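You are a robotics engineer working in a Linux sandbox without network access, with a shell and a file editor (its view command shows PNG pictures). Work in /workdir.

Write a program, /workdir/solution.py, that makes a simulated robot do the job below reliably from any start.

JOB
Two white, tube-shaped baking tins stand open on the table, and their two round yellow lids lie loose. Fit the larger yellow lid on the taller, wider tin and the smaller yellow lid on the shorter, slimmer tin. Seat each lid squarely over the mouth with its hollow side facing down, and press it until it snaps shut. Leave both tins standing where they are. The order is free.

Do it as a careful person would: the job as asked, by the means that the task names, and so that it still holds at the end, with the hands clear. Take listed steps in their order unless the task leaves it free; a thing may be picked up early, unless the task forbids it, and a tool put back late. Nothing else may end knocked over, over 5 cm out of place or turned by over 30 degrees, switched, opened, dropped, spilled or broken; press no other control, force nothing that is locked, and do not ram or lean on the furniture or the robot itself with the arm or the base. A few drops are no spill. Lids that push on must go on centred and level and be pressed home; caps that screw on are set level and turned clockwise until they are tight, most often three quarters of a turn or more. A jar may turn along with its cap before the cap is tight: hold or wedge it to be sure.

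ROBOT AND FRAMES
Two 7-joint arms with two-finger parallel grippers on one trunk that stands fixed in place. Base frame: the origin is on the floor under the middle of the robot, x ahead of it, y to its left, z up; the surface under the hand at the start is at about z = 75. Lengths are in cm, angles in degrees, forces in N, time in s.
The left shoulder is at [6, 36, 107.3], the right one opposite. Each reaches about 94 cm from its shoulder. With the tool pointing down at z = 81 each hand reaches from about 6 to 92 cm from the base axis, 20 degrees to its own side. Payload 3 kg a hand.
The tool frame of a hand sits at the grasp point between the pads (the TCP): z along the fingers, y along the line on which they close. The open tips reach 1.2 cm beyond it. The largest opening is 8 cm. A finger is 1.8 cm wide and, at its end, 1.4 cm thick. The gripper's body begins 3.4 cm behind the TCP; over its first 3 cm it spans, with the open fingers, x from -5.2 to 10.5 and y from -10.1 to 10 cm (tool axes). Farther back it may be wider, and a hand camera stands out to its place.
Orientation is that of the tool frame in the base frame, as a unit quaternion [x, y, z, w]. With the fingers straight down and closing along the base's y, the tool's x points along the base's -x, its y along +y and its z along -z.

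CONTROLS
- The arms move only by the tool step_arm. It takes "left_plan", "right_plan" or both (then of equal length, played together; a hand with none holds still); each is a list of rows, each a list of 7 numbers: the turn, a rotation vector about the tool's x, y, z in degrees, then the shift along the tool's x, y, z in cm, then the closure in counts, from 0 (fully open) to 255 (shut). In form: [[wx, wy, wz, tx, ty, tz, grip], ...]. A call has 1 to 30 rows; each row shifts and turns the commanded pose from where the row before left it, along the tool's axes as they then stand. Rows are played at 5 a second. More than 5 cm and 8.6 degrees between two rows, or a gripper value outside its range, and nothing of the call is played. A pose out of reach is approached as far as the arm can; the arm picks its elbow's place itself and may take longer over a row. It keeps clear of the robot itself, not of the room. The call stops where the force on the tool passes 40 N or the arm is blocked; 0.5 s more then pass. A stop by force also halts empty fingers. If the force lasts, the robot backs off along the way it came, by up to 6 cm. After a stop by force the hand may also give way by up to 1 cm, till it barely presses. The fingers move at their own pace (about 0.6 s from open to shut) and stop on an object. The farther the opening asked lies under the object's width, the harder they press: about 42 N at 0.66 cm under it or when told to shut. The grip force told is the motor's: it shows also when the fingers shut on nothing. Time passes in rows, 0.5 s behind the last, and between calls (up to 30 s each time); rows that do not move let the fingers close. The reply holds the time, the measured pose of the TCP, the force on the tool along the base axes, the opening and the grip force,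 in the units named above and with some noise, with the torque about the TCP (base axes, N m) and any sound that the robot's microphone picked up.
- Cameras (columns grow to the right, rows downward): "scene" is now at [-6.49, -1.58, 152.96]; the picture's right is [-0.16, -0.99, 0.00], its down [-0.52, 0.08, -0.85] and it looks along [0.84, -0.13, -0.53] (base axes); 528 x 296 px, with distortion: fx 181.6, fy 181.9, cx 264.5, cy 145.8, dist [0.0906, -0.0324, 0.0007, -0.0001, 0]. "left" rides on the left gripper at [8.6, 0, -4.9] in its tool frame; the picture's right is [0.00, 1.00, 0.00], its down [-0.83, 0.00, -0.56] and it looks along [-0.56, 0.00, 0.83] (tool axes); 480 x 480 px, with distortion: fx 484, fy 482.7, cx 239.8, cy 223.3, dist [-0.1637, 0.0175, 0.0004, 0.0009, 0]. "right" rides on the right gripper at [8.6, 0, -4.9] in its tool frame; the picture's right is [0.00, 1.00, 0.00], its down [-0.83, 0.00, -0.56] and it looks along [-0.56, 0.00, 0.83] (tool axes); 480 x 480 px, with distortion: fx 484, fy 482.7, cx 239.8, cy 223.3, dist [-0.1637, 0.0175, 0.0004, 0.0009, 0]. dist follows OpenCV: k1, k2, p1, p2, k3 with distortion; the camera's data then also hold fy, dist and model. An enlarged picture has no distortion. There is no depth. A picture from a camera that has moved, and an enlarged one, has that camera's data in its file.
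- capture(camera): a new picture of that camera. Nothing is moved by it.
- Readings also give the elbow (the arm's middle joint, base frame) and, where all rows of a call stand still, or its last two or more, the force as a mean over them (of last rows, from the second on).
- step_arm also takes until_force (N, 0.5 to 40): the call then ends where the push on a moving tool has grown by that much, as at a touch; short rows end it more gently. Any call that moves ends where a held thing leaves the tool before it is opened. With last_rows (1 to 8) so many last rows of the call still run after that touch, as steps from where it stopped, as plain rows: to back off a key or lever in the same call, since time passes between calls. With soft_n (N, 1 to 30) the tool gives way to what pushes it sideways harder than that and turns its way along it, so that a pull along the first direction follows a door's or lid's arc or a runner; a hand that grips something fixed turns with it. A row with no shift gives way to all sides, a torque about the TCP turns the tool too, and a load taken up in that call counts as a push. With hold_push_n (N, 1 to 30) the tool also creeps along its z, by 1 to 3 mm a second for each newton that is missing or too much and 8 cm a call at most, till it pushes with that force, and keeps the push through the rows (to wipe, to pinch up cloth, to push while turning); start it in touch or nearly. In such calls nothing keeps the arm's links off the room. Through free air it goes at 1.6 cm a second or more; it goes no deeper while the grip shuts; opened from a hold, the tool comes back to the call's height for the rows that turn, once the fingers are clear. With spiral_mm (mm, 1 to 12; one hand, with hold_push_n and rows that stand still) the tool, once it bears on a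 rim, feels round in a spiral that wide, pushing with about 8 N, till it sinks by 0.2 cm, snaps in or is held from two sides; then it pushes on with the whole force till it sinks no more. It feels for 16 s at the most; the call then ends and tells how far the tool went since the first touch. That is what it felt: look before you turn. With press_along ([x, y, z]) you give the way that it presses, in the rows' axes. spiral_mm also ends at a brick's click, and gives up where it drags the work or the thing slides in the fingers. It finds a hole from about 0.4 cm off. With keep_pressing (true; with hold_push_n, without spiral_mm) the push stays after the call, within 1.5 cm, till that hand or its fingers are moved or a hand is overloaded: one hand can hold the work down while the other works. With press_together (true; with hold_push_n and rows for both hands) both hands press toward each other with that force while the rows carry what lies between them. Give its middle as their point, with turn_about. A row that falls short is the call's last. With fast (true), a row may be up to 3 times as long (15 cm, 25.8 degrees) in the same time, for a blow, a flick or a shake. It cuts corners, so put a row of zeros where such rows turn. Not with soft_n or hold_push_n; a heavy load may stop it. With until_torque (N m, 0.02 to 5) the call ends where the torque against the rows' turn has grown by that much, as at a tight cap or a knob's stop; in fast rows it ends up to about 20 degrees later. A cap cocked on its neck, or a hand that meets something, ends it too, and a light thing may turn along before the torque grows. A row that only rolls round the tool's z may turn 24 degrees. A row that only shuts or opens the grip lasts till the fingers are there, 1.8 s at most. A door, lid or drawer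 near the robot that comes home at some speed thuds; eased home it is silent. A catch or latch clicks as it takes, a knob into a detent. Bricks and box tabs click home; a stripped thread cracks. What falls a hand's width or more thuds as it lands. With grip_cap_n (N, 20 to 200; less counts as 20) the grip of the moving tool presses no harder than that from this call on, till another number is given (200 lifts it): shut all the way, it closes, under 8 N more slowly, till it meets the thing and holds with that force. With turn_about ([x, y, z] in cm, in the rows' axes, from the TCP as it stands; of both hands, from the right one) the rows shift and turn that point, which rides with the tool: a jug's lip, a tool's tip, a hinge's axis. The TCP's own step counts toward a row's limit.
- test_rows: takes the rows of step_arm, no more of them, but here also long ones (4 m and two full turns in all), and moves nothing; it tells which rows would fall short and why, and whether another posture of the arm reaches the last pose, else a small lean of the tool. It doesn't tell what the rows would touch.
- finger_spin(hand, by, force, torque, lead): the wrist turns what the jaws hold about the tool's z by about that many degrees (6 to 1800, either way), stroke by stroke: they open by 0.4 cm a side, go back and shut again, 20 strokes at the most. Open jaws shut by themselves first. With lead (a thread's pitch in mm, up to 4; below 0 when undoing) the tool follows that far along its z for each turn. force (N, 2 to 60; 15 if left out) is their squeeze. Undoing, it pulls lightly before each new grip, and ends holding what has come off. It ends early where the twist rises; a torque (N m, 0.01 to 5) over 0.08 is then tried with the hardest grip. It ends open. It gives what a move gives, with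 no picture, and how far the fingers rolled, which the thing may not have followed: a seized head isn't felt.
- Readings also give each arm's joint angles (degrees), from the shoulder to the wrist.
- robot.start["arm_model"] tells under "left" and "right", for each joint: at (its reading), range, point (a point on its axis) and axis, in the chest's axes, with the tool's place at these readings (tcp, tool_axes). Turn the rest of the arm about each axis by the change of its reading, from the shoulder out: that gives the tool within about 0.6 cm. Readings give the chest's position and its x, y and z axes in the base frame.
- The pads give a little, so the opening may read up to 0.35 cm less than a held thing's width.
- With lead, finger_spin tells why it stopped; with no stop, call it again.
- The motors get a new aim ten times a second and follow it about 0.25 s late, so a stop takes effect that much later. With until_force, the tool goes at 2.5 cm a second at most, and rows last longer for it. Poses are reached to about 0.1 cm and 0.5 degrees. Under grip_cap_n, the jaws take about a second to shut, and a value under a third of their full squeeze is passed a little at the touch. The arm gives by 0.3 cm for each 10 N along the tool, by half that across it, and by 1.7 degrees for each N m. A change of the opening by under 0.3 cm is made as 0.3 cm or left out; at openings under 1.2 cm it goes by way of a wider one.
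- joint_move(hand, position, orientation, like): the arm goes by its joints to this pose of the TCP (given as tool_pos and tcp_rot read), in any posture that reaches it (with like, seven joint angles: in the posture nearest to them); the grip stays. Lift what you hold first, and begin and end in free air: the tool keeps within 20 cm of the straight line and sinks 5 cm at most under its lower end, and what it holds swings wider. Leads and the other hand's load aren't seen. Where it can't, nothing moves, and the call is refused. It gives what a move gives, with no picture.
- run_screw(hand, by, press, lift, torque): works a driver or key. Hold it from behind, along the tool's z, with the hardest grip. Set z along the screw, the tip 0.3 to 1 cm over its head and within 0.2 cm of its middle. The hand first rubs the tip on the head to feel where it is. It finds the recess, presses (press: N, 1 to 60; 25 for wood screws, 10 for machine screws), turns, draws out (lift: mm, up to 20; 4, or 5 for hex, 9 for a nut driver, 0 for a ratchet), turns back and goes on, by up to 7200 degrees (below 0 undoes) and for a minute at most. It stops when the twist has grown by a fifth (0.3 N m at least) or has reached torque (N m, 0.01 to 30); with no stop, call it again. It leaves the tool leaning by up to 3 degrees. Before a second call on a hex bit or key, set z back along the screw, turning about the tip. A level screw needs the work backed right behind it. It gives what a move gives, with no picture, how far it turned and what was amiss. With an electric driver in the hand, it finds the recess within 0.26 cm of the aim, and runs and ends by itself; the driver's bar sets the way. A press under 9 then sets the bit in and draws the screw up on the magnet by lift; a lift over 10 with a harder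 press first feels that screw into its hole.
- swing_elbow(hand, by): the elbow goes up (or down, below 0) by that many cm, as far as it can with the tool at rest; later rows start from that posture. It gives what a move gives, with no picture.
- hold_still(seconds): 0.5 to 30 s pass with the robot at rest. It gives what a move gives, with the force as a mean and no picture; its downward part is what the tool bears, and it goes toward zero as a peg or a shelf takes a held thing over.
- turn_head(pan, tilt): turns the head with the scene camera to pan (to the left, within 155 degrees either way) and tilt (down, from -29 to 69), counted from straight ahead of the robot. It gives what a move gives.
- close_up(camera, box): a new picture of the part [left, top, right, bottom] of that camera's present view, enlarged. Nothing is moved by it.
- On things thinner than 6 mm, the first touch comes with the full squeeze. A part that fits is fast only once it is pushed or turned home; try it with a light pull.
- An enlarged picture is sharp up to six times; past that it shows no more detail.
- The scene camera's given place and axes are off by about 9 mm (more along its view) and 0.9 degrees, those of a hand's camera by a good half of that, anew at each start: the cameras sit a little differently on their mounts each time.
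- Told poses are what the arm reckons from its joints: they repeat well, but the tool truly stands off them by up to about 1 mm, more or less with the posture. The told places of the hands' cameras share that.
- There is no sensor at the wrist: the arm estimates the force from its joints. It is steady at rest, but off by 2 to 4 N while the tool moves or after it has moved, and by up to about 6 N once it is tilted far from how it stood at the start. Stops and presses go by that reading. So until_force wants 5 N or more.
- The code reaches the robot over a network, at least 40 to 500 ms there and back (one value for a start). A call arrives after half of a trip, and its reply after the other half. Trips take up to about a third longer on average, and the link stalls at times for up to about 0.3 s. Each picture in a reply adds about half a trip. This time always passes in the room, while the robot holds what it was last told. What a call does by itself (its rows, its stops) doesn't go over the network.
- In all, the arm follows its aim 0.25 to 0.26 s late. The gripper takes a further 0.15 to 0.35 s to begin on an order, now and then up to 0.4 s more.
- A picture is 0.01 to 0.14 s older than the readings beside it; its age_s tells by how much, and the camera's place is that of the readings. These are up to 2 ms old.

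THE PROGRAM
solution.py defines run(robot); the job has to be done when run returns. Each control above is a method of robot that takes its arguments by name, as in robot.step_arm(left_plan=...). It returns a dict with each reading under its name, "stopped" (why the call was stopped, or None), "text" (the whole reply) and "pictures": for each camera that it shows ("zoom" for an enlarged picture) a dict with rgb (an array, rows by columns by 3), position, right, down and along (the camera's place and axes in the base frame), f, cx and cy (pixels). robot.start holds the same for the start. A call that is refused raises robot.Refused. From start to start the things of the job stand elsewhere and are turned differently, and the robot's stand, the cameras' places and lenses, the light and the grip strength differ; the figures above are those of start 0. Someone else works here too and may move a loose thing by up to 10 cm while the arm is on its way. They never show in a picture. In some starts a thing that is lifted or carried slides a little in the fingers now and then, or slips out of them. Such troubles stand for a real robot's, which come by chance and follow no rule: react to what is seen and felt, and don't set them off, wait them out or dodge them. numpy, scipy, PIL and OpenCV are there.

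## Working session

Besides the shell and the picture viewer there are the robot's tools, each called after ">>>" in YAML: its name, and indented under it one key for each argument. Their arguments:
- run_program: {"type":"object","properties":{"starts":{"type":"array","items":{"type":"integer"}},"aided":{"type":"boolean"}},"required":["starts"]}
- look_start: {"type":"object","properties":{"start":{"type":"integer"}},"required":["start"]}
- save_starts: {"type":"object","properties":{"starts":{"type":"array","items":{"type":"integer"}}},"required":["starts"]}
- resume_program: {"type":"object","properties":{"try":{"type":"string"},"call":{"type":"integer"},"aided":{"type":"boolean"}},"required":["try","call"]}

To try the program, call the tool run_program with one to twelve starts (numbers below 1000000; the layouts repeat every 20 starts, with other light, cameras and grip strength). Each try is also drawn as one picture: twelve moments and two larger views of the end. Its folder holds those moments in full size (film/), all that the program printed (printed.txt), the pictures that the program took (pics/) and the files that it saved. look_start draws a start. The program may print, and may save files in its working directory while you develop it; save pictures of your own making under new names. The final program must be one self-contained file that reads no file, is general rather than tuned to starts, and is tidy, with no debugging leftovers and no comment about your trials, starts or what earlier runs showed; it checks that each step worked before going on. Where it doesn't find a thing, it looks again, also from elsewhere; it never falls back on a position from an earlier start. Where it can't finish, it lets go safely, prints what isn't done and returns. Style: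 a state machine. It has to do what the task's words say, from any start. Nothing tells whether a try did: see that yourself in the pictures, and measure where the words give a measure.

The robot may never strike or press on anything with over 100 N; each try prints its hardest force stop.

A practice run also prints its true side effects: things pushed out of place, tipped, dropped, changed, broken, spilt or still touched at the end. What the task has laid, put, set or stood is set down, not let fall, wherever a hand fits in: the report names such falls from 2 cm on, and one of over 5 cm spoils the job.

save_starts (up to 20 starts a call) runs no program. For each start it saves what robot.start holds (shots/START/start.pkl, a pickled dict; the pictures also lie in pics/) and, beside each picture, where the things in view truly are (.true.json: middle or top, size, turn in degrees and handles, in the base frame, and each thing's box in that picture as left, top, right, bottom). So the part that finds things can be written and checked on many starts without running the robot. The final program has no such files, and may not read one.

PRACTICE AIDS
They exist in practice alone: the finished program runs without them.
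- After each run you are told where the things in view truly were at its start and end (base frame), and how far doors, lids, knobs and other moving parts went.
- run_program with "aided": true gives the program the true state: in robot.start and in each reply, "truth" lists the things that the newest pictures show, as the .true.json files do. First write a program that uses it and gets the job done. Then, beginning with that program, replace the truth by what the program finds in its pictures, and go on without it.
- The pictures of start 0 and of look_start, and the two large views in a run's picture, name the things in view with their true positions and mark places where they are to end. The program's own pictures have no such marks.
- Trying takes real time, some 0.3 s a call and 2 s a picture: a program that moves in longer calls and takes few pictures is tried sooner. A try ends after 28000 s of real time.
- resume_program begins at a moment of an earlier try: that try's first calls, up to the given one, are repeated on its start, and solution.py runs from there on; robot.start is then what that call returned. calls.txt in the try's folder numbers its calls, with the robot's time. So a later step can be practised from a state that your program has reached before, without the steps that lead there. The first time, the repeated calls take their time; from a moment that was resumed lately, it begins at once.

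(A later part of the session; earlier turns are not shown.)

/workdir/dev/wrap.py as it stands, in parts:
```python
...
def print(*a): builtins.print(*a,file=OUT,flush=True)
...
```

```bash
cd /workdir && head -c 29000 src/d_job.py
```

```text
# ---------------------------------------------------------------- the job

WORKSPACE = np.array([66.0, 0.0, TABLE]), (36.0, 62.0)      # its middle, and how far it extends in x and y
HOVER = 3.0             # a held lid waits this high over the rim
HOOK_TILT = 7.0         # the near side of a lid goes on first, lower by this angle
HOOK_GAP = 0.15         # it passes the rim this far outside
HOOK_DEPTH = 0.35
FACET = 22.5            # the crown of a lid has flats this far apart
LEVEL = 6.0             # a lid that leans less than this counts as lying level
RAMP_TILT = 32          # tilted this far, the fingertips get under the edge of a lid on its tin
STANDING = (90.5, 89.5, 90.5, 91.5, 88.5)   # the leans to try in turn: a lid stays on its edge only if nearly upright
LOW_TILT = 22           # with the fingers on the table, more tilt would put the camera down
FAR_TILT = -45          # with the camera on top, the fingers reach farthest at this tilt


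class State(Enum):
    CHOOSE = auto()
    SURVEY = auto()
    SEARCH = auto()
    PLAN = auto()
    MEASURE_TIN = auto()
    MEASURE_LID = auto()
    GRASP = auto()
    CARRY = auto()
    SEAT = auto()
    RELEASE = auto()
    INSPECT = auto()
    NUDGE = auto()
    FLATTEN = auto()
    PRESS = auto()
    PROBE = auto()
    DRAG = auto()
    PINCH = auto()
    STAND_UP = auto()
    TOPPLE = auto()
    PUT_DOWN = auto()
    RECOVER = auto()
    GIVE_UP = auto()
    FINISH = auto()
    DONE = auto()


# How often a state may come up for one lid; 99 for all the others.
VISITS = {State.SURVEY: 50, State.SEARCH: 2, State.MEASURE_TIN: 10, State.GRASP: 45, State.NUDGE: 12, State.PRESS: 12,
          State.DRAG: 10, State.PINCH: 16, State.TOPPLE: 10, State.PUT_DOWN: 12, State.RELEASE: 24}


class Job:
    """Each state is a method that does one step, checks it and gives the next state."""

    def __init__(self, robot):
        self.robot = robot
        self.arms = [Arm(robot, "left"), Arm(robot, "right")]
        self.waiting = [LARGE, SMALL]   # the large tin first: the small lid could fall into it
        self.closed = []
        self.tins = {}                  # the middle of each mouth, as last seen
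        self.measured = {}              # for a tin, the arm whose camera has measured it
        self.kind = self.lid = None
        self.other_lids = []
        self.ground = None
        self.held = None                # the lid's middle and axis in the tool frame
        self.origin = None              # the pose in which it was picked up
        self.misses = 0                 # grasps in a row that haven't held
        self.visits = Counter()
        self.ruled_out = []             # places where a closer look found nothing

    def run(self):
        state = State.CHOOSE
        while state is not State.DONE:
            self.visits[state] += 1
            if self.visits[state] > VISITS.get(state, 99):
                state = State.GIVE_UP
            try:
                state = getattr(self, state.name.lower())()
            except (Interrupted, self.robot.Refused) as trouble:
                print(f"{state.name}: {trouble}")
                self.arm.aim_here()
                state = {State.GIVE_UP: State.CHOOSE, State.FINISH: State.DONE}.get(state, State.RECOVER)
        for kind in (LARGE, SMALL):
            print(f"The {kind.name} lid", "is pressed home." if kind in self.closed else "is NOT fitted.")

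    # ------------------------------------------------------------ helpers

    @property
    def tin(self):
        return self.tins[self.kind]

    @property
    def lid_top(self):
        return self.lid[:3] + LID_HEIGHT / 2 * UP

    def lid_is_on_tin(self):
        return self.lid[2] > self.kind.rim - 3

    def holding(self):
        return self.held is not None and self.arm.squeeze > 4 and self.arm.width > 0.15

    def note_hold(self, lid):
        """Remember how a lid in this pose lies in the hand."""
        self.held = self.arm.rotation.T @ (lid[:3] - self.arm.place), self.arm.rotation.T @ axis_of(lid)

    def posts(self, own_tin=True, lids=True):
        """What the hand has to keep clear of; a tin that only the head has seen gets more room."""
        tins = [Post(centre, kind.lid + (0 if kind in self.measured else 2.0), kind.rim + 0.5)
                for kind, centre in self.tins.items() if own_tin or kind is not self.kind]
        return tins + self.other_lids if lids else tins

    def easiest(self, options, opening, **which_posts):
        """Of some options, each an effort and poses, the easiest poses that the arm can take without touching."""
        arm, posts, fit = self.arm, self.posts(**which_posts), []
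        for effort, poses in options:
            if all(map(arm.reaches, poses)) and not arm.has_bumped(poses[0]):
                hull = arm.hull(poses, opening)
                if clearance(hull, posts) > 0.5:
                    fit.append((effort + 2000 * np.sqrt(self.ground.clutter(hull)), poses))
        fit.sort(key=lambda option: option[0])
        return next((poses for _, poses in fit[:60] if arm.can_follow(poses)), None)

    def approaches(self, poses_for, target, tilts, turns=None):
        """Options for each yaw and tilt: a hand that is straight and faces the target has it easiest."""
        return [(abs(turn) + 4 * tilt, poses_for(self.arm.bearing(target) + turn, tilt))
                for turn, tilt in product(turns or self.arm.turns(10), tilts)]

    def take_arm(self, arm):
        """Work on with this arm, the other one aside."""
        if arm is not self.arm:
            self.arm.park()
            self.arm = arm

    def nearest_arm(self, place):
        return min(self.arms, key=lambda arm: apart(place, arm.shoulder))

    def stand_to_see(self, target, distance, turn=0.0, angle=31.0, least_tilt=0):
        """Point the hand's camera at a target, turned off its bearing; tell whether there was reach and room."""
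        arm = self.arm

        def has_room(pose):
            hull = arm.hull([pose], 8.0)
            return clearance(hull, self.posts()) > 1 and self.ground.clutter(hull) == 0

        yaw = arm.bearing(target) + turn
        poses = [viewing(target, yaw, tilt, distance, angle) for tilt in range(least_tilt, 46, 3)]
        pose = next((pose for pose in poses if arm.reaches(pose) and has_room(pose)), None)
        if pose is None or abs(turn) > 60 and not arm.can_follow([pose]):
            return False
        arm.closure = OPEN
        arm.travel(pose)
        return True

    def allowed(self, what, place):
        middle, span = WORKSPACE
        return ((np.abs(place[:2] - middle[:2]) < span).all()
                and not any(what == other and apart(place, spot) < 3 for other, spot in self.ruled_out))

    def note_tins(self, view, centre, span):
        """Take the places of open tins from a view; one that is already measured shows how far its camera is off."""
        for kind in (LARGE, SMALL):
            others = [place for other, place in self.tins.items() if other is not kind]
            known = self.tins.get(kind)
            found = [(score, place) for score, place in find_tins(view, kind, centre, span)
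                     if score > 0.55 and self.allowed("tin", place) and all(apart(place, o) > 5.5 for o in others)
                     and (known is None or apart(place, known) < 15)]
            if found and kind not in self.closed:
                place = max(found, key=lambda candidate: candidate[0])[1]
                if kind in self.measured and apart(place, known) < 5:
                    view.position = view.position + known - place
                else:
                    self.tins[kind] = place
                    self.measured.pop(kind, None)

    def note_lids(self, view, slack):
        """Take the lids' poses from a view; tell whether it shows the present one."""
        lids = [lid for lid in find_lids(view, self.tins, slack) if self.allowed("lid", lid.pose)]
        self.lid = next((lid.pose for lid in lids if lid.kind is self.kind), None)
        self.other_lids = [Post(lid.pose[:3], lid.kind.lid, TABLE + LID_HEIGHT)
                           for lid in lids if lid.kind in self.waiting][:1] or self.other_lids
        return self.lid is not None

    def head_view(self):
        """An enlarged picture of the workspace from the head."""
        self.robot.turn_head(pan=0, tilt=45)
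        view = View(self.robot.capture(camera="scene")["pictures"]["scene"])
        middle, (_, half_width) = WORKSPACE
        size = np.array(view.rgb.shape[1::-1]) - 1.0
        half = size / size[0] * min(half_width * view.scale(middle) * 1.1, size[0] / 2)
        centre = np.clip(view.project(middle), half, size - half)
        box = np.r_[centre - half, centre + half].tolist()
        return View(self.robot.close_up(camera="scene", box=box)["pictures"]["zoom"])

    # ------------------------------------------------------------ finding

    def choose(self):
        if not self.waiting:
            return State.FINISH
        self.kind = self.waiting.pop(0)
        self.other_lids, self.ruled_out, self.misses = [], [], 0
        self.visits.clear()
        for arm in self.arms:
            arm.snapped = False
        return State.SURVEY

    def survey(self):
        """Find tins and lids roughly with the head's camera, and map the bare table."""
        for arm in self.arms:
            self.take_arm(arm)
        self.arm.park()
        view = self.head_view()
        self.note_tins(view, *WORKSPACE)
        seen = self.note_lids(view, 2.5)
        own_lid = [Post(self.lid[:3], self.kind.lid, self.lid_top[2])] if seen else []
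        self.ground = Ground(view, self.posts() + own_lid, self.ground)
        return State.PLAN if seen and self.kind in self.tins else State.SEARCH

    def search(self):
        """Look over the table from above with the hands' cameras for what the head doesn't see."""
        middle, _ = WORKSPACE
        spots = [middle + [x, y, 0] for y in (50, 25, 0, -25, -50) for x in (-18, 0, 18)]
        if self.kind in self.tins:
            spots = sorted([at_height(self.tin, TABLE), *spots], key=lambda spot: apart(spot, self.tin))
        for spot in spots:
            self.take_arm(self.nearest_arm(spot))
            if self.stand_to_see(spot, 44, angle=25):
                view = self.arm.look()
                self.note_tins(view, spot, (20, 25))
                if (self.lid is not None or self.note_lids(view, 2.0)) and self.kind in self.tins:
                    del self.visits[State.SEARCH]
                    return State.PLAN
        self.ruled_out.clear()
        return State.SURVEY

    def plan(self):
        """Choose the arm: the tin must be in its reach, and a lid is best taken from straight above."""
        def stretch(arm):
            to_lid, to_tin = apart(self.lid, arm.shoulder), apart(self.tin, arm.shoulder)
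            return max(to_lid + 7, to_tin) + 5 * max(to_tin - 84, 0) - 3 * (self.measured.get(self.kind) is arm)

        if self.lid_is_on_tin():
            self.take_arm(self.measured.get(self.kind) or self.nearest_arm(self.lid))
            return State.INSPECT
        self.take_arm(min(self.arms, key=stretch))
        return State.MEASURE_LID if self.measured.get(self.kind) is self.arm else State.MEASURE_TIN

    def measure_tin(self):
        """Find the tin with the hand's camera and measure it; what fails that twice is no such tin."""
        kind, arm, mount = self.kind, self.arm, self.arm.mount
        for _ in range(2):
            mouth = self.recognise_tin()
            if mouth is None:
                break
            centre = self.triangulate(mouth)
            if centre is not None:
                self.tins[kind], self.measured[kind] = centre, arm
                return State.PLAN
            arm.mount = mount
        self.ruled_out.append(("tin", self.tins.pop(kind)))
        self.measured.pop(kind, None)
        return State.SURVEY

    def recognise_tin(self):
        """The tin's mouth, seen from one side or another near where it is expected, or None."""
        for turn in (0, 40, -40):
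            if self.stand_to_see(self.tin, 30, turn, least_tilt=9):
                mouth = fit_mouth(self.arm.look(), self.kind, self.tin, 12.0, (0.95, 1.0, 1.05))
                if mouth is not None and label_score(mouth.view, self.kind, mouth.centre, 1.3) > 0.4:
                    return mouth
        return None

    def triangulate(self, first):
        """The mouth's middle from more views, or None. They also tell how the camera sits on the hand."""
        kind, arm, mouths = self.kind, self.arm, [first]
        arm.mount, centre, misfit = calibrate(mouths, kind)
        for turn, distance, angle in ((50, 21, 31), (-50, 21, 31), (0, 17, 38)):
            if misfit < 0.09 and self.stand_to_see(centre, distance, turn, angle):
                mouth = fit_mouth(arm.look_closely(centre, kind.radius + 1.5), kind, centre, 1.5, (0.96, 1.0, 1.04))
                if mouth is not None:
                    mouths.append(mouth)
                    arm.mount, centre, misfit = calibrate(mouths, kind)
        return centre if misfit < 0.09 and len(mouths) > 2 else None

    def measure_lid(self):
        """See the lid from above and decide how to take it."""
        arm, expected = self.arm, self.lid
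        target = at_height(expected, TABLE + LID_HEIGHT / 2)

        def hindrance(turn):
            pose = viewing(target, arm.bearing(target) + turn, 0, 29)
            sights = np.linspace(circle(target, self.kind.lid, 12), pose.place + pose.rotation @ CAMERA, 16)
            return abs(turn) + 40 * sum(clearance(sight, self.posts()) < 0 for sight in sights.swapaxes(0, 1))

        stands = (turn for turn in sorted(arm.turns(50), key=hindrance) if self.stand_to_see(target, 29, turn))
        views = (arm.look() for _ in islice(stands, 3))
        if not any(self.note_lids(view, 1.2) for view in views):
            if self.lid is not None:
                return State.DRAG
            self.ruled_out.append(("lid", expected))
            return State.SURVEY
        standing = lean_of(self.lid) > 75
        if standing and axis_of(self.lid) @ axis_of(expected) < 0:
            self.lid[3:] *= -1      # its outline doesn't tell the top from the hollow side
        if apart(self.lid, expected) > 4 or self.lid_is_on_tin():
            return State.PLAN
        return State.TOPPLE if standing else State.GRASP

    # ------------------------------------------------------------ taking the lid to the tin

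    def crown_pose(self, yaw, back):
        """The pose in which the fingertips pass just under the lid's top, this far behind its middle."""
        return Pose(self.lid_top + (TIP - 0.15) * UP - back * heading(yaw), yaw, 0)

    def grasp_poses(self, yaw, tilt):
        """The pose in which the lid is held, and others that the hand needs room for."""
        if self.kind is LARGE:
            return [self.crown_pose(yaw + turn, back) for turn, back in ((0, 1.15), (-FACET / 3, 2.7), (FACET / 3, 0))]
        depth = bringing(lowest_tip(tilt), self.lid_top - (LID_HEIGHT - 0.25) * UP, yaw, tilt).place[2]
        return [bringing([0, 0, 0.55], self.lid_top, yaw, tilt).at(depth)]

    def grasp(self):
        """Feel the lid's top, take hold of it and check the hold."""
        arm, kind = self.arm, self.kind
        poses = self.easiest(self.approaches(self.grasp_poses, self.lid, [0] if kind is LARGE else [0, 6, 12, 18]), 8.0)
        if poses is None or lean_of(self.lid) > 2 * LEVEL or self.misses > 1:
            return State.PROBE
        _, yaw, tilt = hold = poses[0]
        arm.travel(hold.at(TRAVEL))
        arm.descend(hold.shifted(5.5 * UP))
        view, expected = arm.look(), self.lid
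        lid = fit_lid(view, view.yellowness(), kind, expected, [1, 1, 0.3, 3, 3], reaches=(0.8, 0.4, 0.2, 0.1))
        if lid.support < 0.55 or apart(lid.pose, expected) > 1:
            return State.MEASURE_LID
        self.lid = lid.pose
        top = self.feel_top(yaw, tilt)
        if top is None:
            return State.PINCH
        if top > TABLE + LID_HEIGHT + 0.4:
            return State.DRAG
        self.lid = np.r_[self.lid[:2], top - LID_HEIGHT / 2, 0, 0]
        self.misses += 1
        if kind is LARGE:
            self.take_by_crown(yaw)
        else:
            self.take_by_skirt(yaw, tilt)
        self.note_hold(self.lid)
        self.origin = arm.aim
        if not self.holding():
            return State.RECOVER
        self.misses = 0
        return State.CARRY

    def feeling_poses(self, yaw, tilt):
        """The poses in which the fingertips are just below and just above the lid's top."""
        pose = bringing(lowest_tip(tilt), self.lid_top - 0.8 * heading(yaw), yaw, tilt)
        return [pose.shifted(-UP), pose.shifted(UP)]

    def feel_top(self, yaw, tilt):
        """The height of the lid's top by touch, or None where the fingers sink into its hollow."""
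        arm, (below, above) = self.arm, self.feeling_poses(yaw, tilt)
        arm.closure = 200
        arm.descend(above)
        touched = arm.move(below, step=0.2, until_force=5)
        top = (arm.place + arm.rotation @ lowest_tip(tilt))[2]
        arm.move(above)
        return top if touched and top > self.lid[2] + 0.2 else None

    def take_by_crown(self, yaw):
        """The large lid is wider than the jaws: they rest on its shoulder and take its crown just behind the middle.

        How near the middle they get depends on how the crown's facets lie, so they try at several yaws.
        """
        arm = self.arm
        yaws = [yaw - FACET / 3, yaw, yaw + FACET / 3]
        arm.closure = OPEN
        arm.move(self.crown_pose(yaws[0], 2.7).shifted(UP), step=0.5)
        arm.descend(self.crown_pose(yaws[0], 2.7), step=0.4)
        best = min(yaws, key=self.slide_up)
        if best != yaws[-1]:
            self.slide_up(best)
        eased = arm.aim.shifted(-0.2 * heading(best))
        arm.move(eased, eased.shifted(-0.35 * UP))
        arm.grip(16)
        arm.grip(16)

    def slide_up(self, yaw):
        """Slide the open jaws up to the crown, which centres it; tell how far ahead of them its middle stays."""
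        arm = self.arm
        arm.move(*(self.crown_pose(yaw, back).shifted(-0.7 * arm.error[2] * UP) for back in (2.2, 1.15)), step=0.3)
        view, expected = arm.look(), self.lid + np.r_[0.3 * heading(yaw), 0, 0]
        lid = fit_lid(view, view.yellowness(), LARGE, expected, [1, 1, 0.1, 0.3, 0.3], reaches=(0.6, 0.3, 0.1, 0.1))
        if lid.support < 0.5:
            raise Interrupted("the lid isn't between the jaws")
        self.lid[:2] = lid.pose[:2]
        return (self.lid[:3] - arm.place) @ heading(yaw)

    def take_by_skirt(self, yaw, tilt):
        arm, (hold,) = self.arm, self.grasp_poses(yaw, tilt)
        arm.grip(OPEN)
        arm.move(hold.shifted(2.5 * UP))
        arm.descend(hold.shifted(-arm.error), step=0.5)
        arm.grip(60)
        arm.grip(60)

    def seating(self, yaw, lean, outside, height):
        """The pose that holds the lid at a lean, its near edge this far outside the rim and this high over it."""
        centre, axis = self.held
        backward = np.array([1.0, 0, 0]) - axis[0] * axis
        edge = centre + self.kind.radius * backward / np.linalg.norm(backward) - LID_HEIGHT / 2 * axis
        tilt = lean - np.degrees(np.arctan2(axis[0], -axis[2]))
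        return bringing(edge, self.tin - (self.kind.radius + outside) * heading(yaw) + height * UP, yaw, tilt)

    def hook_way(self):
        """The yaw and the lid's lean for putting it on, or None."""
        arm, posts = self.arm, self.posts(own_tin=False)
        ways = product(range(-110, 111, 10), np.arange(HOOK_TILT, 30, 1.0))
        for turn, lean in sorted(ways, key=lambda way: abs(way[0]) + 4 * way[1]):
            yaw = arm.bearing(self.tin) + turn
            poses = [self.seating(yaw, lean, -0.3, height) for height in (HOVER, -1.3)]
            if all(map(arm.reaches, poses)) and clearance(arm.hull(poses, 8.0), posts) > 0.5:
                return yaw, lean
        return None

    def see_held_lid(self, view, spread=(0.6, 0.6, 0.3, 3, 3)):
        """The pose of the lid in the fingers, where it may have slid and turned by about the spread, or None."""
        arm, yellow = self.arm, view.yellowness()
        centre, axis = self.held
        prior = pose_from(arm.place + arm.rotation @ centre, arm.rotation @ axis)
        fits = [fit_lid(view, yellow, self.kind, prior, spread, reaches=(0.8, 0.4, 0.2, 0.1, 0.1))]
        fits += [fit_patch(view, yellow, self.kind, border, prior, [1, 1, 1, 10, 10])
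                 for border in yellow_patches(view, yellow)[:1]]
        best = fits[0] if fits[0].support > fits[-1].support - 0.1 else fits[-1]
        return best.pose if best.support > 0.5 and np.linalg.norm(best.pose[:3] - prior[:3]) < 3 else None

    def carry(self):
        """Bring the lid over the tin and see both in one picture, till they are in line."""
        arm = self.arm
        way = self.hook_way()
        if way is None:
            return State.PUT_DOWN
        hover = self.seating(*way, HOOK_GAP, HOVER)
        if apart(hover.place, arm.place) > 2:
            level = max(hover.place[2], LARGE.rim + 5.5)
            arm.move(arm.aim.at(level), hover.at(level), step=3.0)
        arm.move(hover, step=2.0)
        view = arm.look()
        lid = self.see_held_lid(view)
        if lid is None or not self.holding():
            return State.RECOVER
        self.note_hold(lid)
        hidden = cv2.convexHull(view.project(posed(lid_points(self.kind) * 1.06, lid)).astype(np.int32))
        clear = cv2.fillConvexPoly(np.ones(view.rgb.shape[:2], np.float32), hidden, 0)
        mouth = fit_mouth(view, self.kind, self.tin, 1.5, clear=clear)
        if mouth is None:
            del self.measured[self.kind]
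            return State.PUT_DOWN
        self.tins[self.kind] = mouth.centre
        return State.SEAT if apart(self.seating(*way, HOOK_GAP, HOVER).place, hover.place) < 1.0 else State.CARRY

    def seat(self):
        """Hook the lid's near side over the rim, draw it up to the neck, level it and let it down."""
        arm = self.arm
        way = self.hook_way()
        if way is None:
            return State.PUT_DOWN
        yaw, lean = way
        arm.move(self.seating(yaw, lean, HOOK_GAP, 0.6), step=1.0)
        leans = [angle for angle in np.arange(lean, -1, -1.0) if arm.reaches(self.seating(yaw, angle, -0.3, -1.3))]
        path = [self.seating(yaw, lean, HOOK_GAP, -HOOK_DEPTH),
                *(self.seating(yaw, angle, -0.15, -HOOK_DEPTH) for angle in leans)]
        if leans[-1] < 3:
            path.append(self.seating(yaw, leans[-1], -0.1, -1.0))
        arm.move(*(pose.shifted(-arm.error) for pose in path), step=0.2, turn=1.5, until_force=6)
        return State.RELEASE

    def release(self):
        """Let go and see that the lid stays behind; one that sticks in the open jaws is levered off."""
        arm = self.arm
        resting = arm.aim
        arm.grip(OPEN if arm.width > 3 else AJAR)
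        arm.move(resting.shifted(3 * UP), step=1.5)
        lid = self.see_held_lid(arm.look())
        if lid is not None and np.linalg.norm(lid[:3] - arm.place - arm.rotation @ self.held[0]) < 1:
            arm.move(resting.shifted(-0.5 * UP), step=0.3, until_force=8)
            heel, tilt = lowest_tip(1), min(resting.tilt + 15, LOW_TILT if resting.place[2] < SMALL.rim else 45)
            arm.move(bringing(heel, arm.place + arm.rotation @ heel - 0.2 * UP, resting.yaw, tilt), turn=2.0)
            return State.RELEASE
        self.held = None
        if resting.place[2] < SMALL.rim - 3:
            return State.SURVEY
        self.lid = np.r_[self.tin, 0, 0]
        return State.INSPECT

    # ------------------------------------------------------------ closing the tin

    def see_lid_on_tin(self):
        """The lid's pose, or None; where glare spoils one view, others are tried."""
        expected, lids = at_height(self.lid, self.kind.rim), []
        for turn in (0, 30, -30):
            if all(lid.support < 0.7 for lid in lids) and self.stand_to_see(expected, 24, turn, least_tilt=6):
                view = self.arm.look_closely(expected, self.kind.lid + 3.5)
                lids += [lid for lid in find_lids(view, self.tins, 2.0) if lid.kind is self.kind]
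        return max(lids, key=lambda lid: lid.support).pose if lids else None

    def inspect(self):
        """See how the lid sits on its tin."""
        self.lid = self.see_lid_on_tin()
        if self.lid is None or not self.lid_is_on_tin():
            return State.SURVEY
        if any(apart(self.lid, tin) < kind.radius for kind, tin in self.tins.items() if kind is not self.kind):
            return State.GIVE_UP
        if apart(self.lid, self.tin) > self.kind.radius:
            self.tins[self.kind] = at_height(self.lid, self.kind.rim)
        if self.overlap() < 0.9:
            return self.remedy()
        self.tins[self.kind] = at_height(self.lid, self.kind.rim)
        if not self.arm.snapped:
            return State.PRESS
        self.closed.append(self.kind)
        return State.CHOOSE

    def overlap(self):
        """How far the highest point of the lid's edge has come down over the rim."""
        return self.kind.rim - self.lid[2] + LID_HEIGHT / 2 - self.kind.skirt * np.sin(np.radians(lean_of(self.lid)))

    def remedy(self):
        """What to try on a lid that sits askew: what suits its pose best, unless that has been tried often."""
        if lean_of(self.lid) > 2 * LEVEL:
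            remedies = [State.NUDGE]
        elif self.overlap() < 0.1:
            remedies = [State.NUDGE, State.FLATTEN, State.PRESS]
        else:
            remedies = [State.PRESS, State.FLATTEN, State.NUDGE]
        return min(remedies, key=lambda remedy: self.visits[remedy] + 1.5 * remedies.index(remedy))

    def nudge(self):
        """A lid that hangs on one side: lift that side and push it in with the fingertips, till the other drops."""
        arm, kind, lid = self.arm, self.kind, self.lid
        more, rise = ((0.0, 1.0), (0.15, 1.4), (0.0, 0.0), (0.25, 0.5))[(self.visits[State.NUDGE] - 1) % 4]
        axis = axis_of(lid)
        low = heading(yaw_of(axis if lean_of(lid) > LEVEL else lid[:3] - self.tin))
        outward = low - (low @ axis) * axis
        outward /= np.linalg.norm(outward)
        shoulder, bead = (lid[:3] + kind.lid * outward + height * axis for height in (0.6, -0.9))
        neck = min(self.tin @ low, bead @ low - kind.lid + 0.1)
        self.tins[kind] = at_height(lid[:3] + (neck - lid[:3] @ low) * low, kind.rim)

        def from_below(yaw, tilt):
            under = at_height(self.tin + (kind.radius - 0.25) * low, bead[2] - 0.6)
            places = (at_height(shoulder + 0.9 * low, under[2]), under, at_height(under, kind.rim - 0.55 + more))
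            return [bringing(lowest_tip(-1), place, yaw, tilt) for place in places]

        def from_the_side(yaw, tilt):
            half = 0.9 if abs(heading(yaw) @ low) > 0.7 else 1.4
            start = shoulder + (half + 0.6) * low + (TIP - 1.3) * UP
            end = at_height(self.tin + (kind.lid + half - 0.25 - more) * low, start[2] + rise)
            return [Pose(place, yaw, tilt) for place in (start, start - 0.7 * low, end)]

        facing = (yaw_of(-low) - arm.bearing(self.tin) + 180) % 360 - 180
        square = (facing + 45) % 90 - 45
        sideways = self.approaches(from_the_side, self.tin, range(0, 42, 2), (square, square - 90, square + 90))
        lifting = [(-1, from_below(arm.bearing(self.tin) + facing, RAMP_TILT))] if rise else []
        poses = self.easiest(lifting + sideways, 0.0, own_tin=False)
        if poses is not None:
            start, contact, end = poses
            arm.closure = SHUT
            arm.travel(start.at(kind.rim + 5))
            if not arm.move(start, step=0.5, until_force=8):
                arm.move(contact, end, step=0.15, until_force=8)
            arm.move(arm.aim.shifted(1.2 * low), step=0.4)
        return State.INSPECT

    def push_down(self, spot, way, force):
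        """Push a spot of the lid along a way with shut fingers, up to a force."""
        arm = self.arm

        def poses_for(yaw, tilt):
            return [bringing(lowest_tip(tilt), place, yaw, tilt) for place in (spot + 0.5 * UP, spot + way)]

        options = self.approaches(poses_for, spot, range(0, 42, 2), range(-90, 91, 15))
        poses = self.easiest(options, 0.0, own_tin=False)
        if poses is not None:
            above, below = poses
            arm.closure = SHUT
            arm.travel(above.shifted(3 * UP))
            arm.descend(above)
            arm.move(below, step=0.135, until_force=force)
            arm.move(above, step=1.0)
        return State.INSPECT

    def flatten(self):
        """A lid that is caught on the rim at a slight lean: push its high side down and outwa
```

```bash
cd /workdir && tail -c +29001 src/d_job.py
```

```text
rd over the rim."""
        lean, uphill = lean_of(self.lid), -heading(yaw_of(axis_of(self.lid)))
        spot = self.lid_top + 0.75 * self.kind.skirt * min(lean / LEVEL, 1) * (uphill + np.radians(lean) * UP)
        return self.push_down(spot, at_height(spot + 0.3 * uphill, self.kind.rim + 0.45) - spot, 30)

    def press(self):
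        """Press on the middle of the lid till it snaps."""
        return self.push_down(self.lid_top, -3.5 * UP, 30 if self.visits[State.PRESS] == 1 else 34)

    # ------------------------------------------------------------ a lid that lies badly

    def spots(self, offsets, room):
        """Places for the lid, each with an effort: best near it, in the arm's reach, with room, off other things."""
        def effort(spot):
            crowding = sum(max(post.radius + 11 - apart(spot, post.centre), 0) ** 2 / 2 for post in self.posts())
            stretch = max(apart(spot, self.arm.shoulder) - 72, 0)
            return apart(spot, self.lid) + 5 * (crowding + stretch + 2 * max(room - self.ground.room(spot), 0))

        spots = at_height(self.lid, TABLE) + offsets
        return sorted(zip(map(effort, spots), spots), key=lambda pair: pair[0])

    def probe(self):
        """The lid can't be grasped as it lies: feel whether it is hollow side up, for then it can be pinched."""
        poses = self.easiest(self.approaches(self.feeling_poses, self.lid, (0, LOW_TILT)), 2.0)
        if poses is None or lean_of(self.lid) > 3 * LEVEL:
            return State.DRAG
        _, yaw, tilt = above = poses[1]
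        self.arm.closure = AJAR
        self.arm.travel(above.at(TRAVEL))
        return State.PINCH if self.feel_top(yaw, tilt) is None else State.DRAG

    def drag(self):
        """Bring the lid to a better spot: push it from behind or, with no room there, draw it by its top."""
        kind, lid, self.misses = self.kind, at_height(self.lid, TABLE), 0
        if self.lid[2] > TABLE + kind.lid + 1.5:
            return State.GIVE_UP

        def slides_to(spot):
            path = np.linspace(lid, spot, 12)
            return (self.ground.room(path).min() >= min(kind.lid, self.ground.room(lid)) - 1
                    and all(clearance(path, [post]) > min(kind.lid, clearance(path[:1], [post]) - 0.05)
                            for post in self.posts(lids=False)))

        def poses_for(yaw, tilt, spot, ahead):
            pose = bringing(lowest_tip(tilt), lid + ahead * heading(yaw_of(spot - lid)) + 0.7 * UP, yaw, tilt)
            return [pose.shifted(share * (spot - lid)) for share in (0, 0.5, 1)]

        spots = [(effort, spot) for effort, spot in self.spots(circle(0, 8, 18), kind.lid + 5) if slides_to(spot)]
        drawing = 250 if lean_of(self.lid) > LEVEL / 2 else 60      # it would take along what the lid lies on
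        touches = {-kind.lid - 2.2: 0} | {share * kind.lid: drawing + 45 * share for share in (-0.5, 0.2, 0.6, 0.9)}
        tilts = {0: 0, LOW_TILT: 5, FAR_TILT: 100}
        for arm in sorted(self.arms, key=lambda arm: apart(lid, arm.shoulder)):
            self.take_arm(arm)
            options = [(3 * effort + touches[ahead] + abs(turn) / 10 + tilts[tilt],
                        poses_for(arm.bearing(lid) + turn, tilt, spot, ahead))
                       for (effort, spot), ahead, turn, tilt in product(spots, touches, arm.turns(20), tilts)]
            poses = self.easiest(options, 0.0, lids=False)
            if poses is not None:
                arm.closure = SHUT
                arm.travel(poses[0].at(TRAVEL))
                arm.descend(poses[0].shifted((2 * (self.lid[2] - TABLE) + 1.2) * UP))
                arm.move(poses[0], step=0.3, until_force=6)
                pressing = arm.aim.shifted(-0.3 * UP)
                arm.move(pressing, pressing.shifted(poses[-1].place - poses[0].place), step=0.6, until_force=20)
                arm.move(arm.aim.shifted(3 * UP), step=1.0)
                break
        return State.SURVEY

    def pinch(self):
        """The lid lies hollow side up: take it by its wall, with the hand tilted as far as the table allows."""
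        arm, kind = self.arm, self.kind

        def poses_for(yaw, tilt, side):
            wall = posed((kind.lid - 0.15) * heading(yaw + side) - 0.55 * UP, self.lid)
            wall[2] = max(wall[2], TABLE + 0.55)
            return [bringing([0, 0, 0.7], wall, yaw, tilt).at(bringing(lowest_tip(tilt), wall, yaw, tilt).place[2])]

        poses = self.easiest([option for side in (90, -90) for option in
                              self.approaches(partial(poses_for, side=side), self.lid, [LOW_TILT])], 2.2)
        if poses is None:
            return State.DRAG
        arm.closure = AJAR
        arm.travel(poses[0].at(TRAVEL))
        arm.descend(poses[0].shifted(3 * UP))
        arm.descend(poses[0].shifted(-arm.error), step=0.5)
        arm.grip(SHUT)
        arm.grip(SHUT)
        tips = poses[0].place + poses[0].rotation @ lowest_tip(LOW_TILT)
        self.note_hold(np.r_[at_height(self.lid, tips[2] + LID_HEIGHT / 2 - 0.55), 180, 0])
        self.origin = arm.aim
        return State.STAND_UP if self.holding() else State.RECOVER

    def stand_up(self):
        """Turn the pinched lid upright, as seen in the fingers, and stand it on its edge, hollow toward the hand."""
        arm, kind, lean = self.arm, self.kind, STANDING[(self.visits[State.STAND_UP] - 1) % len(STANDING)]

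        def poses_for(spot, yaw):
            centre, axis = self.held
            tilt = np.degrees(np.arctan2(axis[0], axis[2])) + lean - 180
            pose = bringing(centre, at_height(spot, TABLE + kind.lid), yaw, tilt)
            turned = pose.at(TRAVEL)._replace(tilt=0)
            return [turned, pose.at(TRAVEL), pose.shifted(3 * UP), pose, pose.shifted(3.5 * heading(yaw))]

        arm.move(arm.aim.at(TRAVEL), step=3.0)
        spots = self.spots([[x, y, 0] for x, y in product(range(-24, 25, 3), repeat=2)], kind.lid + 10)
        poses = self.easiest([(4 * effort, poses_for(spot, arm.bearing(spot) + arm.sign * turn))
                              for effort, spot in spots[:60] for turn in (-125, -100, 100)], 3.6)
        if poses is None:
            return State.GIVE_UP
        arm.move(*poses[:2], step=3.0)
        arm.descend(poses[2])
        for height in (1.0, 0.6):
            lid = self.see_held_lid(arm.look(), spread=(0.1, 0.1, 0.1, 10, 10))     # a pinch lets it turn, not shift
            if lid is None or not self.holding():
                return State.RECOVER
            self.note_hold(lid)
            standing, clear = poses_for(lid, arm.aim.yaw)[3:]
            arm.descend(standing.shifted(height * UP), step=0.5)
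        arm.move(standing.shifted(-0.5 * UP), step=0.2, until_force=6)
        arm.grip(140)
        arm.grip(140)
        self.held = None
        arm.move(clear.at(arm.aim.place[2]), step=0.7)
        self.lid = pose_from(at_height(lid, TABLE + kind.lid), -heading(standing.yaw))
        return State.MEASURE_LID

    def topple(self):
        """Push over a lid that stands on its edge, so that the side that was taken for its top comes up."""
        arm, way = self.arm, -heading(yaw_of(axis_of(self.lid)))
        top = at_height(self.lid, TABLE + 2 * self.kind.lid - 0.3)

        def poses_for(yaw, tilt):
            return [Pose(top + far * way, yaw, tilt) for far in (-3.5, 1.5)]

        poses = self.easiest(self.approaches(poses_for, top, (0, 10, 20, 30, 40)), 0.0)
        if poses is None:
            return State.DRAG
        arm.closure = SHUT
        arm.travel(poses[0].at(TRAVEL))
        arm.descend(poses[0])
        arm.move(poses[1], step=0.7, until_force=8)
        return State.SURVEY

    # ------------------------------------------------------------ backing out

    def put_down(self):
        """Set the lid down where it came from."""
        self.arm.travel(self.origin.at(TRAVEL))
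        self.arm.move(self.origin.shifted(0.1 * UP), step=0.5, until_force=6)
        return State.RELEASE

    def recover(self):
        """After a stop or a slip: put down a lid that is still held, else draw back and look again."""
        arm = self.arm
        arm.grip(arm.closure)
        if self.holding():
            return State.PUT_DOWN
        self.held = None
        arm.grip(OPEN if arm.width > 3 else AJAR)
        arm.move(arm.aim.shifted(3 * UP), step=1.5)
        return State.SURVEY

    def give_up(self):
        print(f"Giving up on the {self.kind.name} lid.")
        if self.holding():
            self.put_down()
            self.release()
        return State.CHOOSE

    def finish(self):
        for arm in self.arms:
            arm.closure = OPEN
            self.take_arm(arm)
        self.arm.park()
        return State.DONE


def run(robot):
    Job(robot).run()
```

>>> run_program:
  starts: [610,611,612,613,614,615,616,617,618,619]

```text
start 610: the program ran to its end; ended at 182 s after 104 calls; force stops 0; side effects: none; picture: runs/085_start610/film.png
truly, at the start (base frame, cm): cocoa tin middle [67.8, 10.8, 81.3], turned -122.0 degrees; empty baking powder tin middle [79.1, -11.5, 80.0], turned 28.0 degrees; lid middle [70.0, 26.0, 75.9], turned -90.0 degrees; lid middle [92.0, 37.0, 85.3], turned -80.0 degrees; choc spread jar middle [92.0, 37.0, 80.5], turned -80.0 degrees
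truly, at the end (base frame, cm): cocoa tin middle [67.9, 10.8, 81.3], turned -122.0 degrees; empty baking powder tin middle [79.1, -11.5, 80.0], turned 28.0 degrees
The large lid is pressed home.
The small lid is pressed home.

start 611: the program ran to its end; ended at 237 s after 140 calls; force stops 0; side effects: none; picture: runs/085_start611/film.png
truly, at the start (base frame, cm): cocoa tin middle [61.4, 12.6, 81.3], turned -161.0 degrees; empty baking powder tin middle [59.5, -15.7, 80.0], turned -162.0 degrees; lid middle [65.0, 26.0, 75.9], turned -90.0 degrees; lid middle [87.0, 37.0, 85.3], turned -80.0 degrees; lid middle [63.0, -2.0, 75.9], turned -90.0 degrees; choc spread jar middle [87.0, 37.0, 80.5], turned -80.0 degrees
truly, at the end (base frame, cm): cocoa tin middle [61.4, 12.5, 81.3], turned -161.0 degrees; empty baking powder tin middle [59.5, -15.7, 80.0], turned -162.0 degrees
truly, parts that move: kitchen scale tare button slides from 0 (shut) to 2 (open) mm: -0 at the start, -0 to -0 on the way, -0 at the end
CARRY: stopped in row 12 (left hand): the held thing left the tool; the commanded pose is now the measured one
The large lid is pressed home.
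The small lid is pressed home.

start 612: the program ran to its end; ended at 152 s after 104 calls; force stops 0; side effects: none; picture: runs/085_start612/film.png
truly, at the start (base frame, cm): cocoa tin middle [75.7, 9.0, 81.3], turned 169.0 degrees; empty baking powder tin middle [55.4, -25.2, 80.0], turned 113.0 degrees; lid middle [65.0, 26.0, 75.9], turned -90.0 degrees; lid middle [63.0, -2.0, 75.9], turned -90.0 degrees; lid middle [87.0, 37.0, 85.3], turned -80.0 degrees; choc spread jar middle [87.0, 37.0, 80.5], turned -80.0 degrees; teaspoon middle [85.0, 25.0, 75.7], turned -15.0 degrees
truly, at the end (base frame, cm): cocoa tin middle [75.8, 9.0, 81.3], turned 168.0 degrees; empty baking powder tin middle [55.5, -25.2, 80.0], turned 114.0 degrees; lid middle [55.5, -25.2, 84.5], turned -109.0 degrees
The large lid is pressed home.
The small lid is pressed home.

start 613: the program ran to its end; ended at 157 s after 106 calls; force stops 0; side effects: none; picture: runs/085_start613/film.png
truly, at the start (base frame, cm): cocoa tin middle [69.2, 31.1, 81.3], turned -6.0 degrees; empty baking powder tin middle [67.2, -40.8, 80.0], turned -98.0 degrees; lid middle [65.0, 21.0, 75.9], turned -90.0 degrees; lid middle [87.0, 32.0, 85.3], turned -80.0 degrees; choc spread jar middle [87.0, 32.0, 80.5], turned -80.0 degrees; lid middle [63.0, -7.0, 75.9], turned -90.0 degrees; teaspoon middle [85.0, 20.0, 75.7], turned -15.0 degrees
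truly, at the end (base frame, cm): cocoa tin middle [69.3, 31.0, 81.3], turned -5.0 degrees; empty baking powder tin middle [67.2, -40.8, 80.0], turned -98.0 degrees; lid middle [67.2, -40.8, 84.5], turned -122.0 degrees; lid middle [69.3, 31.0, 87.0], turned -138.0 degrees
truly, parts that move: kitchen scale tare button slides from 0 (shut) to 2 (open) mm: -0 at the start, -0 to -0 on the way, -0 at the end; dial turns from 0 (shut) to 355 (open) degrees: 0 at the start, 0 to 0 on the way, 0 at the end
The large lid is pressed home.
The small lid is pressed home.

start 614: the program ran to its end; ended at 239 s after 166 calls; force stops 0; side effects: none; picture: runs/085_start614/film.png
truly, at the start (base frame, cm): cocoa tin middle [76.1, 9.0, 81.3], turned -34.0 degrees; empty baking powder tin middle [77.0, -1.2, 80.0], turned 177.0 degrees; lid middle [65.0, 21.0, 75.9], turned -90.0 degrees; lid middle [63.0, -7.0, 75.9], turned -90.0 degrees; lid middle [87.0, 32.0, 85.3], turned -80.0 degrees
truly, at the end (base frame, cm): cocoa tin middle [76.2, 9.0, 81.3], turned -35.0 degrees; empty baking powder tin middle [77.0, -1.2, 80.0], turned 177.0 degrees
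truly, parts that move: kitchen scale tare button slides from 0 (shut) to 2 (open) mm: -0 at the start, -0 to -0 on the way, -0 at the end
CARRY: stopped in row 7 (left hand): the held thing left the tool; the commanded pose is now the measured one
CARRY: stopped in row 5 (left hand): the held thing left the tool; the commanded pose is now the measured one
The large lid is pressed home.
The small lid is pressed home.

start 615: the program ran to its end; ended at 139 s after 106 calls; force stops 0; side effects: none; picture: runs/085_start615/film.png
truly, at the start (base frame, cm): cocoa tin middle [56.2, 4.9, 81.3], turned 57.0 degrees; empty baking powder tin middle [52.9, -22.6, 80.0], turned 83.0 degrees; lid middle [60.0, 21.0, 75.9], turned -90.0 degrees; lid middle [82.0, 32.0, 85.3], turned -80.0 degrees; choc spread jar middle [82.0, 32.0, 80.5], turned -80.0 degrees; lid middle [58.0, -7.0, 75.9], turned -90.0 degrees; teaspoon middle [80.0, 20.0, 75.7], turned -15.0 degrees
truly, at the end (base frame, cm): cocoa tin middle [56.3, 4.8, 81.3], turned 58.0 degrees; empty baking powder tin middle [53.0, -22.5, 80.0], turned 82.0 degrees; lid middle [53.0, -22.5, 84.5], turned -143.0 degrees
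The large lid is pressed home.
The small lid is pressed home.

start 616: the program ran to its end; ended at 152 s after 114 calls; force stops 0; side effects: none; picture: runs/085_start616/film.png
truly, at the start (base frame, cm): cocoa tin middle [78.8, 8.8, 81.3], turned -32.0 degrees; empty baking powder tin middle [73.7, -30.7, 80.0], turned 39.0 degrees; lid middle [68.0, -7.0, 75.9], turned -90.0 degrees; lid middle [70.0, 21.0, 75.9], turned -90.0 degrees; lid middle [92.0, 32.0, 85.3], turned -80.0 degrees
truly, at the end (base frame, cm): cocoa tin middle [78.9, 8.8, 81.3], turned -31.0 degrees; empty baking powder tin middle [73.7, -30.7, 80.0], turned 40.0 degrees; lid middle [73.7, -30.7, 84.5], turned -110.0 degrees
The large lid is pressed home.
The small lid is pressed home.

start 617: the program ran to its end; ended at 149 s after 104 calls; force stops 0; side effects: none; picture: runs/085_start617/film.png
truly, at the start (base frame, cm): cocoa tin middle [55.8, 7.6, 81.3], turned -99.0 degrees; empty baking powder tin middle [71.3, -20.2, 80.0], turned 146.0 degrees; lid middle [65.0, 26.0, 75.9], turned -90.0 degrees; lid middle [63.0, -2.0, 75.9], turned -90.0 degrees; lid middle [87.0, 37.0, 85.3], turned -80.0 degrees; teaspoon middle [85.0, 25.0, 75.7], turned -15.0 degrees; choc spread jar middle [87.0, 37.0, 80.5], turned -80.0 degrees
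truly, at the end (base frame, cm): cocoa tin middle [55.8, 7.5, 81.3], turned -98.0 degrees; empty baking powder tin middle [71.3, -20.2, 80.0], turned 146.0 degrees
The large lid is pressed home.
The small lid is pressed home.

start 618: the program ran to its end; ended at 186 s after 128 calls; force stops 0; side effects: none; picture: runs/085_start618/film.png
truly, at the start (base frame, cm): cocoa tin middle [55.4, 9.9, 81.3], turned 131.0 degrees; empty baking powder tin middle [68.9, -24.0, 80.0], turned -101.0 degrees; lid middle [60.0, 26.0, 75.9], turned -90.0 degrees; lid middle [82.0, 37.0, 85.3], turned -80.0 degrees; lid middle [58.0, -2.0, 75.9], turned -90.0 degrees; choc spread jar middle [82.0, 37.0, 80.5], turned -80.0 degrees; teaspoon middle [80.0, 25.0, 75.7], turned -15.0 degrees
truly, at the end (base frame, cm): cocoa tin middle [55.5, 9.9, 81.3], turned 130.0 degrees; empty baking powder tin middle [69.0, -24.0, 80.0], turned -101.0 degrees; lid middle [69.0, -24.0, 84.5], turned -112.0 degrees; lid middle [82.0, 37.0, 85.3], turned -80.0 degrees
CARRY: stopped in row 6 (right hand): the held thing left the tool; the commanded pose is now the measured one
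The large lid is pressed home.
The small lid is pressed home.

start 619: the program ran to its end; ended at 215 s after 133 calls; force stops 0; side effects: none; picture: runs/085_start619/film.png
truly, at the start (base frame, cm): cocoa tin middle [84.4, -5.8, 81.3], turned -156.0 degrees; empty baking powder tin middle [67.1, -31.8, 80.0], turned -167.0 degrees; lid middle [60.0, 16.0, 75.9], turned -90.0 degrees; lid middle [82.0, 27.0, 85.3], turned -80.0 degrees; lid middle [58.0, -12.0, 75.9], turned -90.0 degrees; choc spread jar middle [82.0, 27.0, 80.5], turned -80.0 degrees; teaspoon middle [80.0, 15.0, 75.7], turned -15.0 degrees
truly, at the end (base frame, cm): cocoa tin middle [84.4, -5.8, 81.3], turned -156.0 degrees; empty baking powder tin middle [67.1, -31.8, 80.0], turned -167.0 degrees; lid middle [67.1, -31.8, 84.5], turned -111.0 degrees
truly, parts that move: kitchen scale tare button slides from 0 (shut) to 2 (open) mm: -0 at the start, -0 to -0 on the way, -0 at the end
The large lid is pressed home.
The small lid is pressed home.
```

```bash
cd /workdir && ls runs/085_start610 runs/085_start610/film runs/085_start610/pics | head -80; python3 -c "
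from PIL import Image
print(Image.open('runs/085_start610/film.png').size)"
```

```text
runs/085_start610:
calls.txt
film
film.png
pics
printed.txt
solution.py

runs/085_start610/film:
00_0s.png
01_7s.png
02_28s.png
03_43s.png
04_56s.png
05_78s.png
06_90s.png
07_104s.png
08_121s.png
09_139s.png
10_167s.png
11_182s.png

runs/085_start610/pics:
000_left.json
000_left.png
000_right.json
000_right.png
000_scene.json
000_scene.png
005_scene.json
005_scene.png
006_zoom.json
006_zoom.png
008_left.json
008_left.png
011_left.json
011_left.png
012_zoom.json
012_zoom.png
015_left.json
015_left.png
016_zoom.json
016_zoom.png
018_left.json
018_left.png
019_zoom.json
019_zoom.png
022_left.json
022_left.png
027_left.json
027_left.png
036_left.json
036_left.png
038_left.json
038_left.png
041_left.json
041_left.png
048_left.json
048_left.png
054_left.json
054_left.png
057_left.json
057_left.png
058_zoom.json
058_zoom.png
067_left.json
067_left.png
068_zoom.json
068_zoom.png
072_scene.json
072_scene.png
073_zoom.json
073_zoom.png
076_right.json
076_right.png
078_right.json
078_right.png
079_zoom.json
079_zoom.png
082_right.json
(1280, 1000)
```

View /workdir/runs/085_start610/film.png

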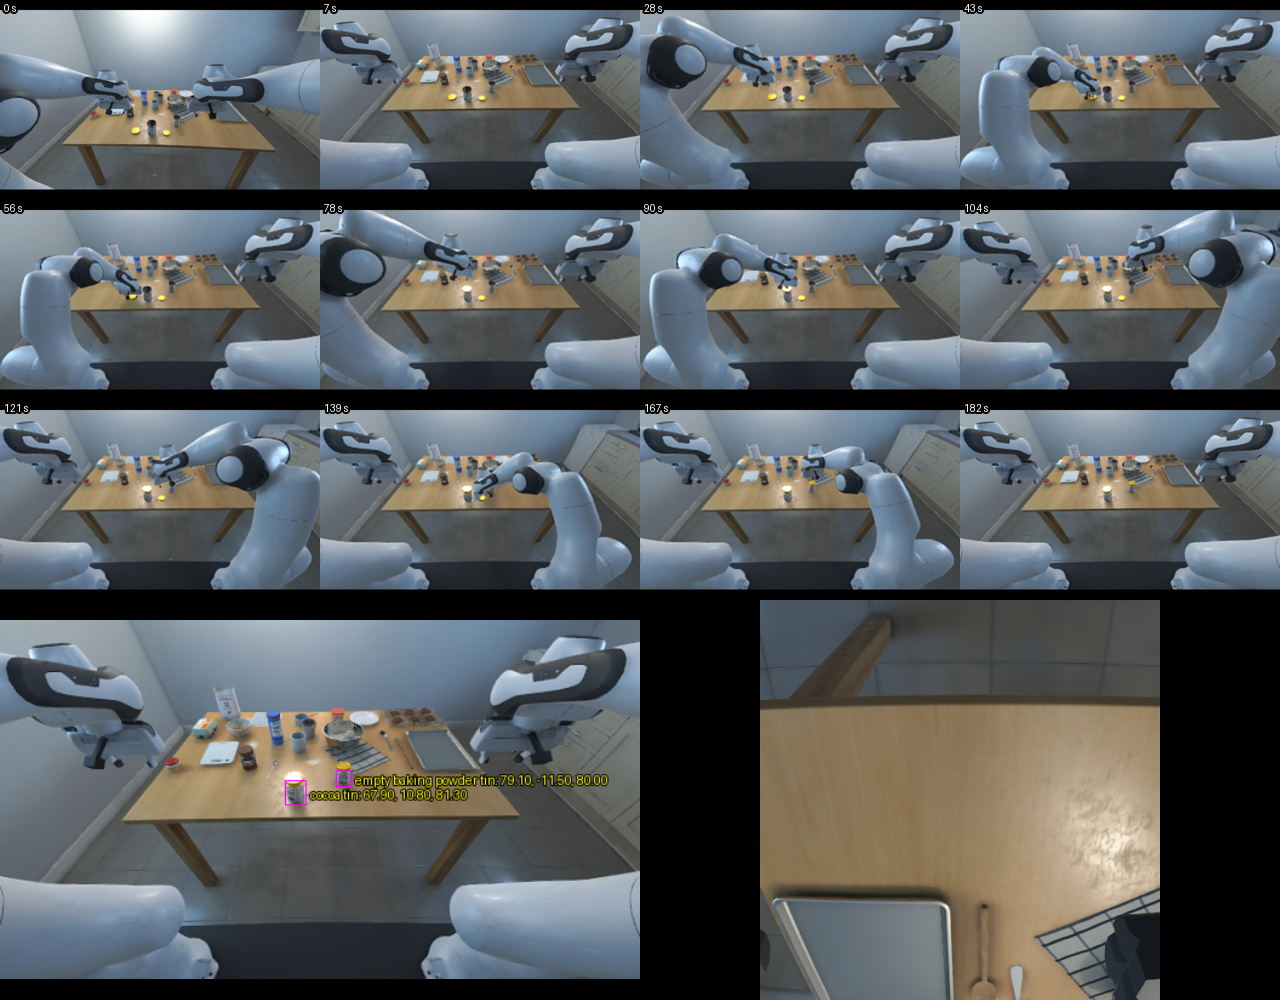

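```bash
cd /workdir && sed -n 55,112p runs/085_start610/calls.txt | cut -c1-200; ls dev | head -80
```

```text
55 93.4 s close_up
56 97.1 s step_arm
57 98.5 s turn_head
58 99.0 s capture
59 99.7 s close_up
60 104.4 s step_arm
61 104.9 s capture
62 107.5 s step_arm
63 108.0 s capture
64 108.6 s close_up
65 112.7 s step_arm
66 113.2 s capture
67 113.9 s close_up
68 116.9 s step_arm
69 117.4 s capture
70 118.0 s close_up
71 120.6 s step_arm
72 121.0 s capture
73 122.5 s test_rows
74 124.2 s step_arm
75 130.8 s step_arm
76 131.2 s capture
77 133.7 s step_arm
78 136.0 s step_arm
79 137.1 s step_arm
80 139.2 s step_arm
81 140.4 s step_arm
82 142.5 s step_arm
83 144.2 s step_arm
84 145.6 s step_arm
85 148.8 s step_arm
86 150.1 s step_arm
87 150.6 s capture
88 152.3 s step_arm
89 156.9 s step_arm
90 158.7 s step_arm
91 160.2 s step_arm
92 160.6 s capture
93 162.6 s step_arm
94 163.1 s capture
95 163.8 s close_up
96 164.8 s test_rows
97 166.6 s step_arm
98 168.7 s step_arm
99 173.6 s step_arm
100 174.7 s step_arm
101 176.7 s step_arm
102 177.2 s capture
103 177.8 s close_up
104 181.6 s step_arm
brief.sh
build.sh
data.py
e1.py
e10.py
e11.py
e12.py
e13.py
e14.py
e15.py
e16.py
e17.py
e18.py
e2.py
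e3.py
e4.py
e5.py
e6.py
e7.py
e8.py
e9.py
final_070.py
final_077.py
kin.py
lib0.py
lib1.py
mk_resume.py
mock.py
mont.py
s1.py
s2.py
s3.py
s4.py
s5.py
s6.py
s7.py
show.sh
sub.py
t1.py
t2.py
t3.py
t4.py
t5.py
t6.py
t7.py
t8.py
tin.sh
u1.py
u2.py
u3.py
u4.py
u5.py
v0.py
v9.py
w1.py
w2.py
w3.py
wrap.py
x1.py
x2.py
x3.py
x4.py
x5.py
x6.py
x7.py
x8.py
x9.py
y1.py
z1.py
z2.py
z3.py
z4.py
z5.py
z6.py
z7.py
```

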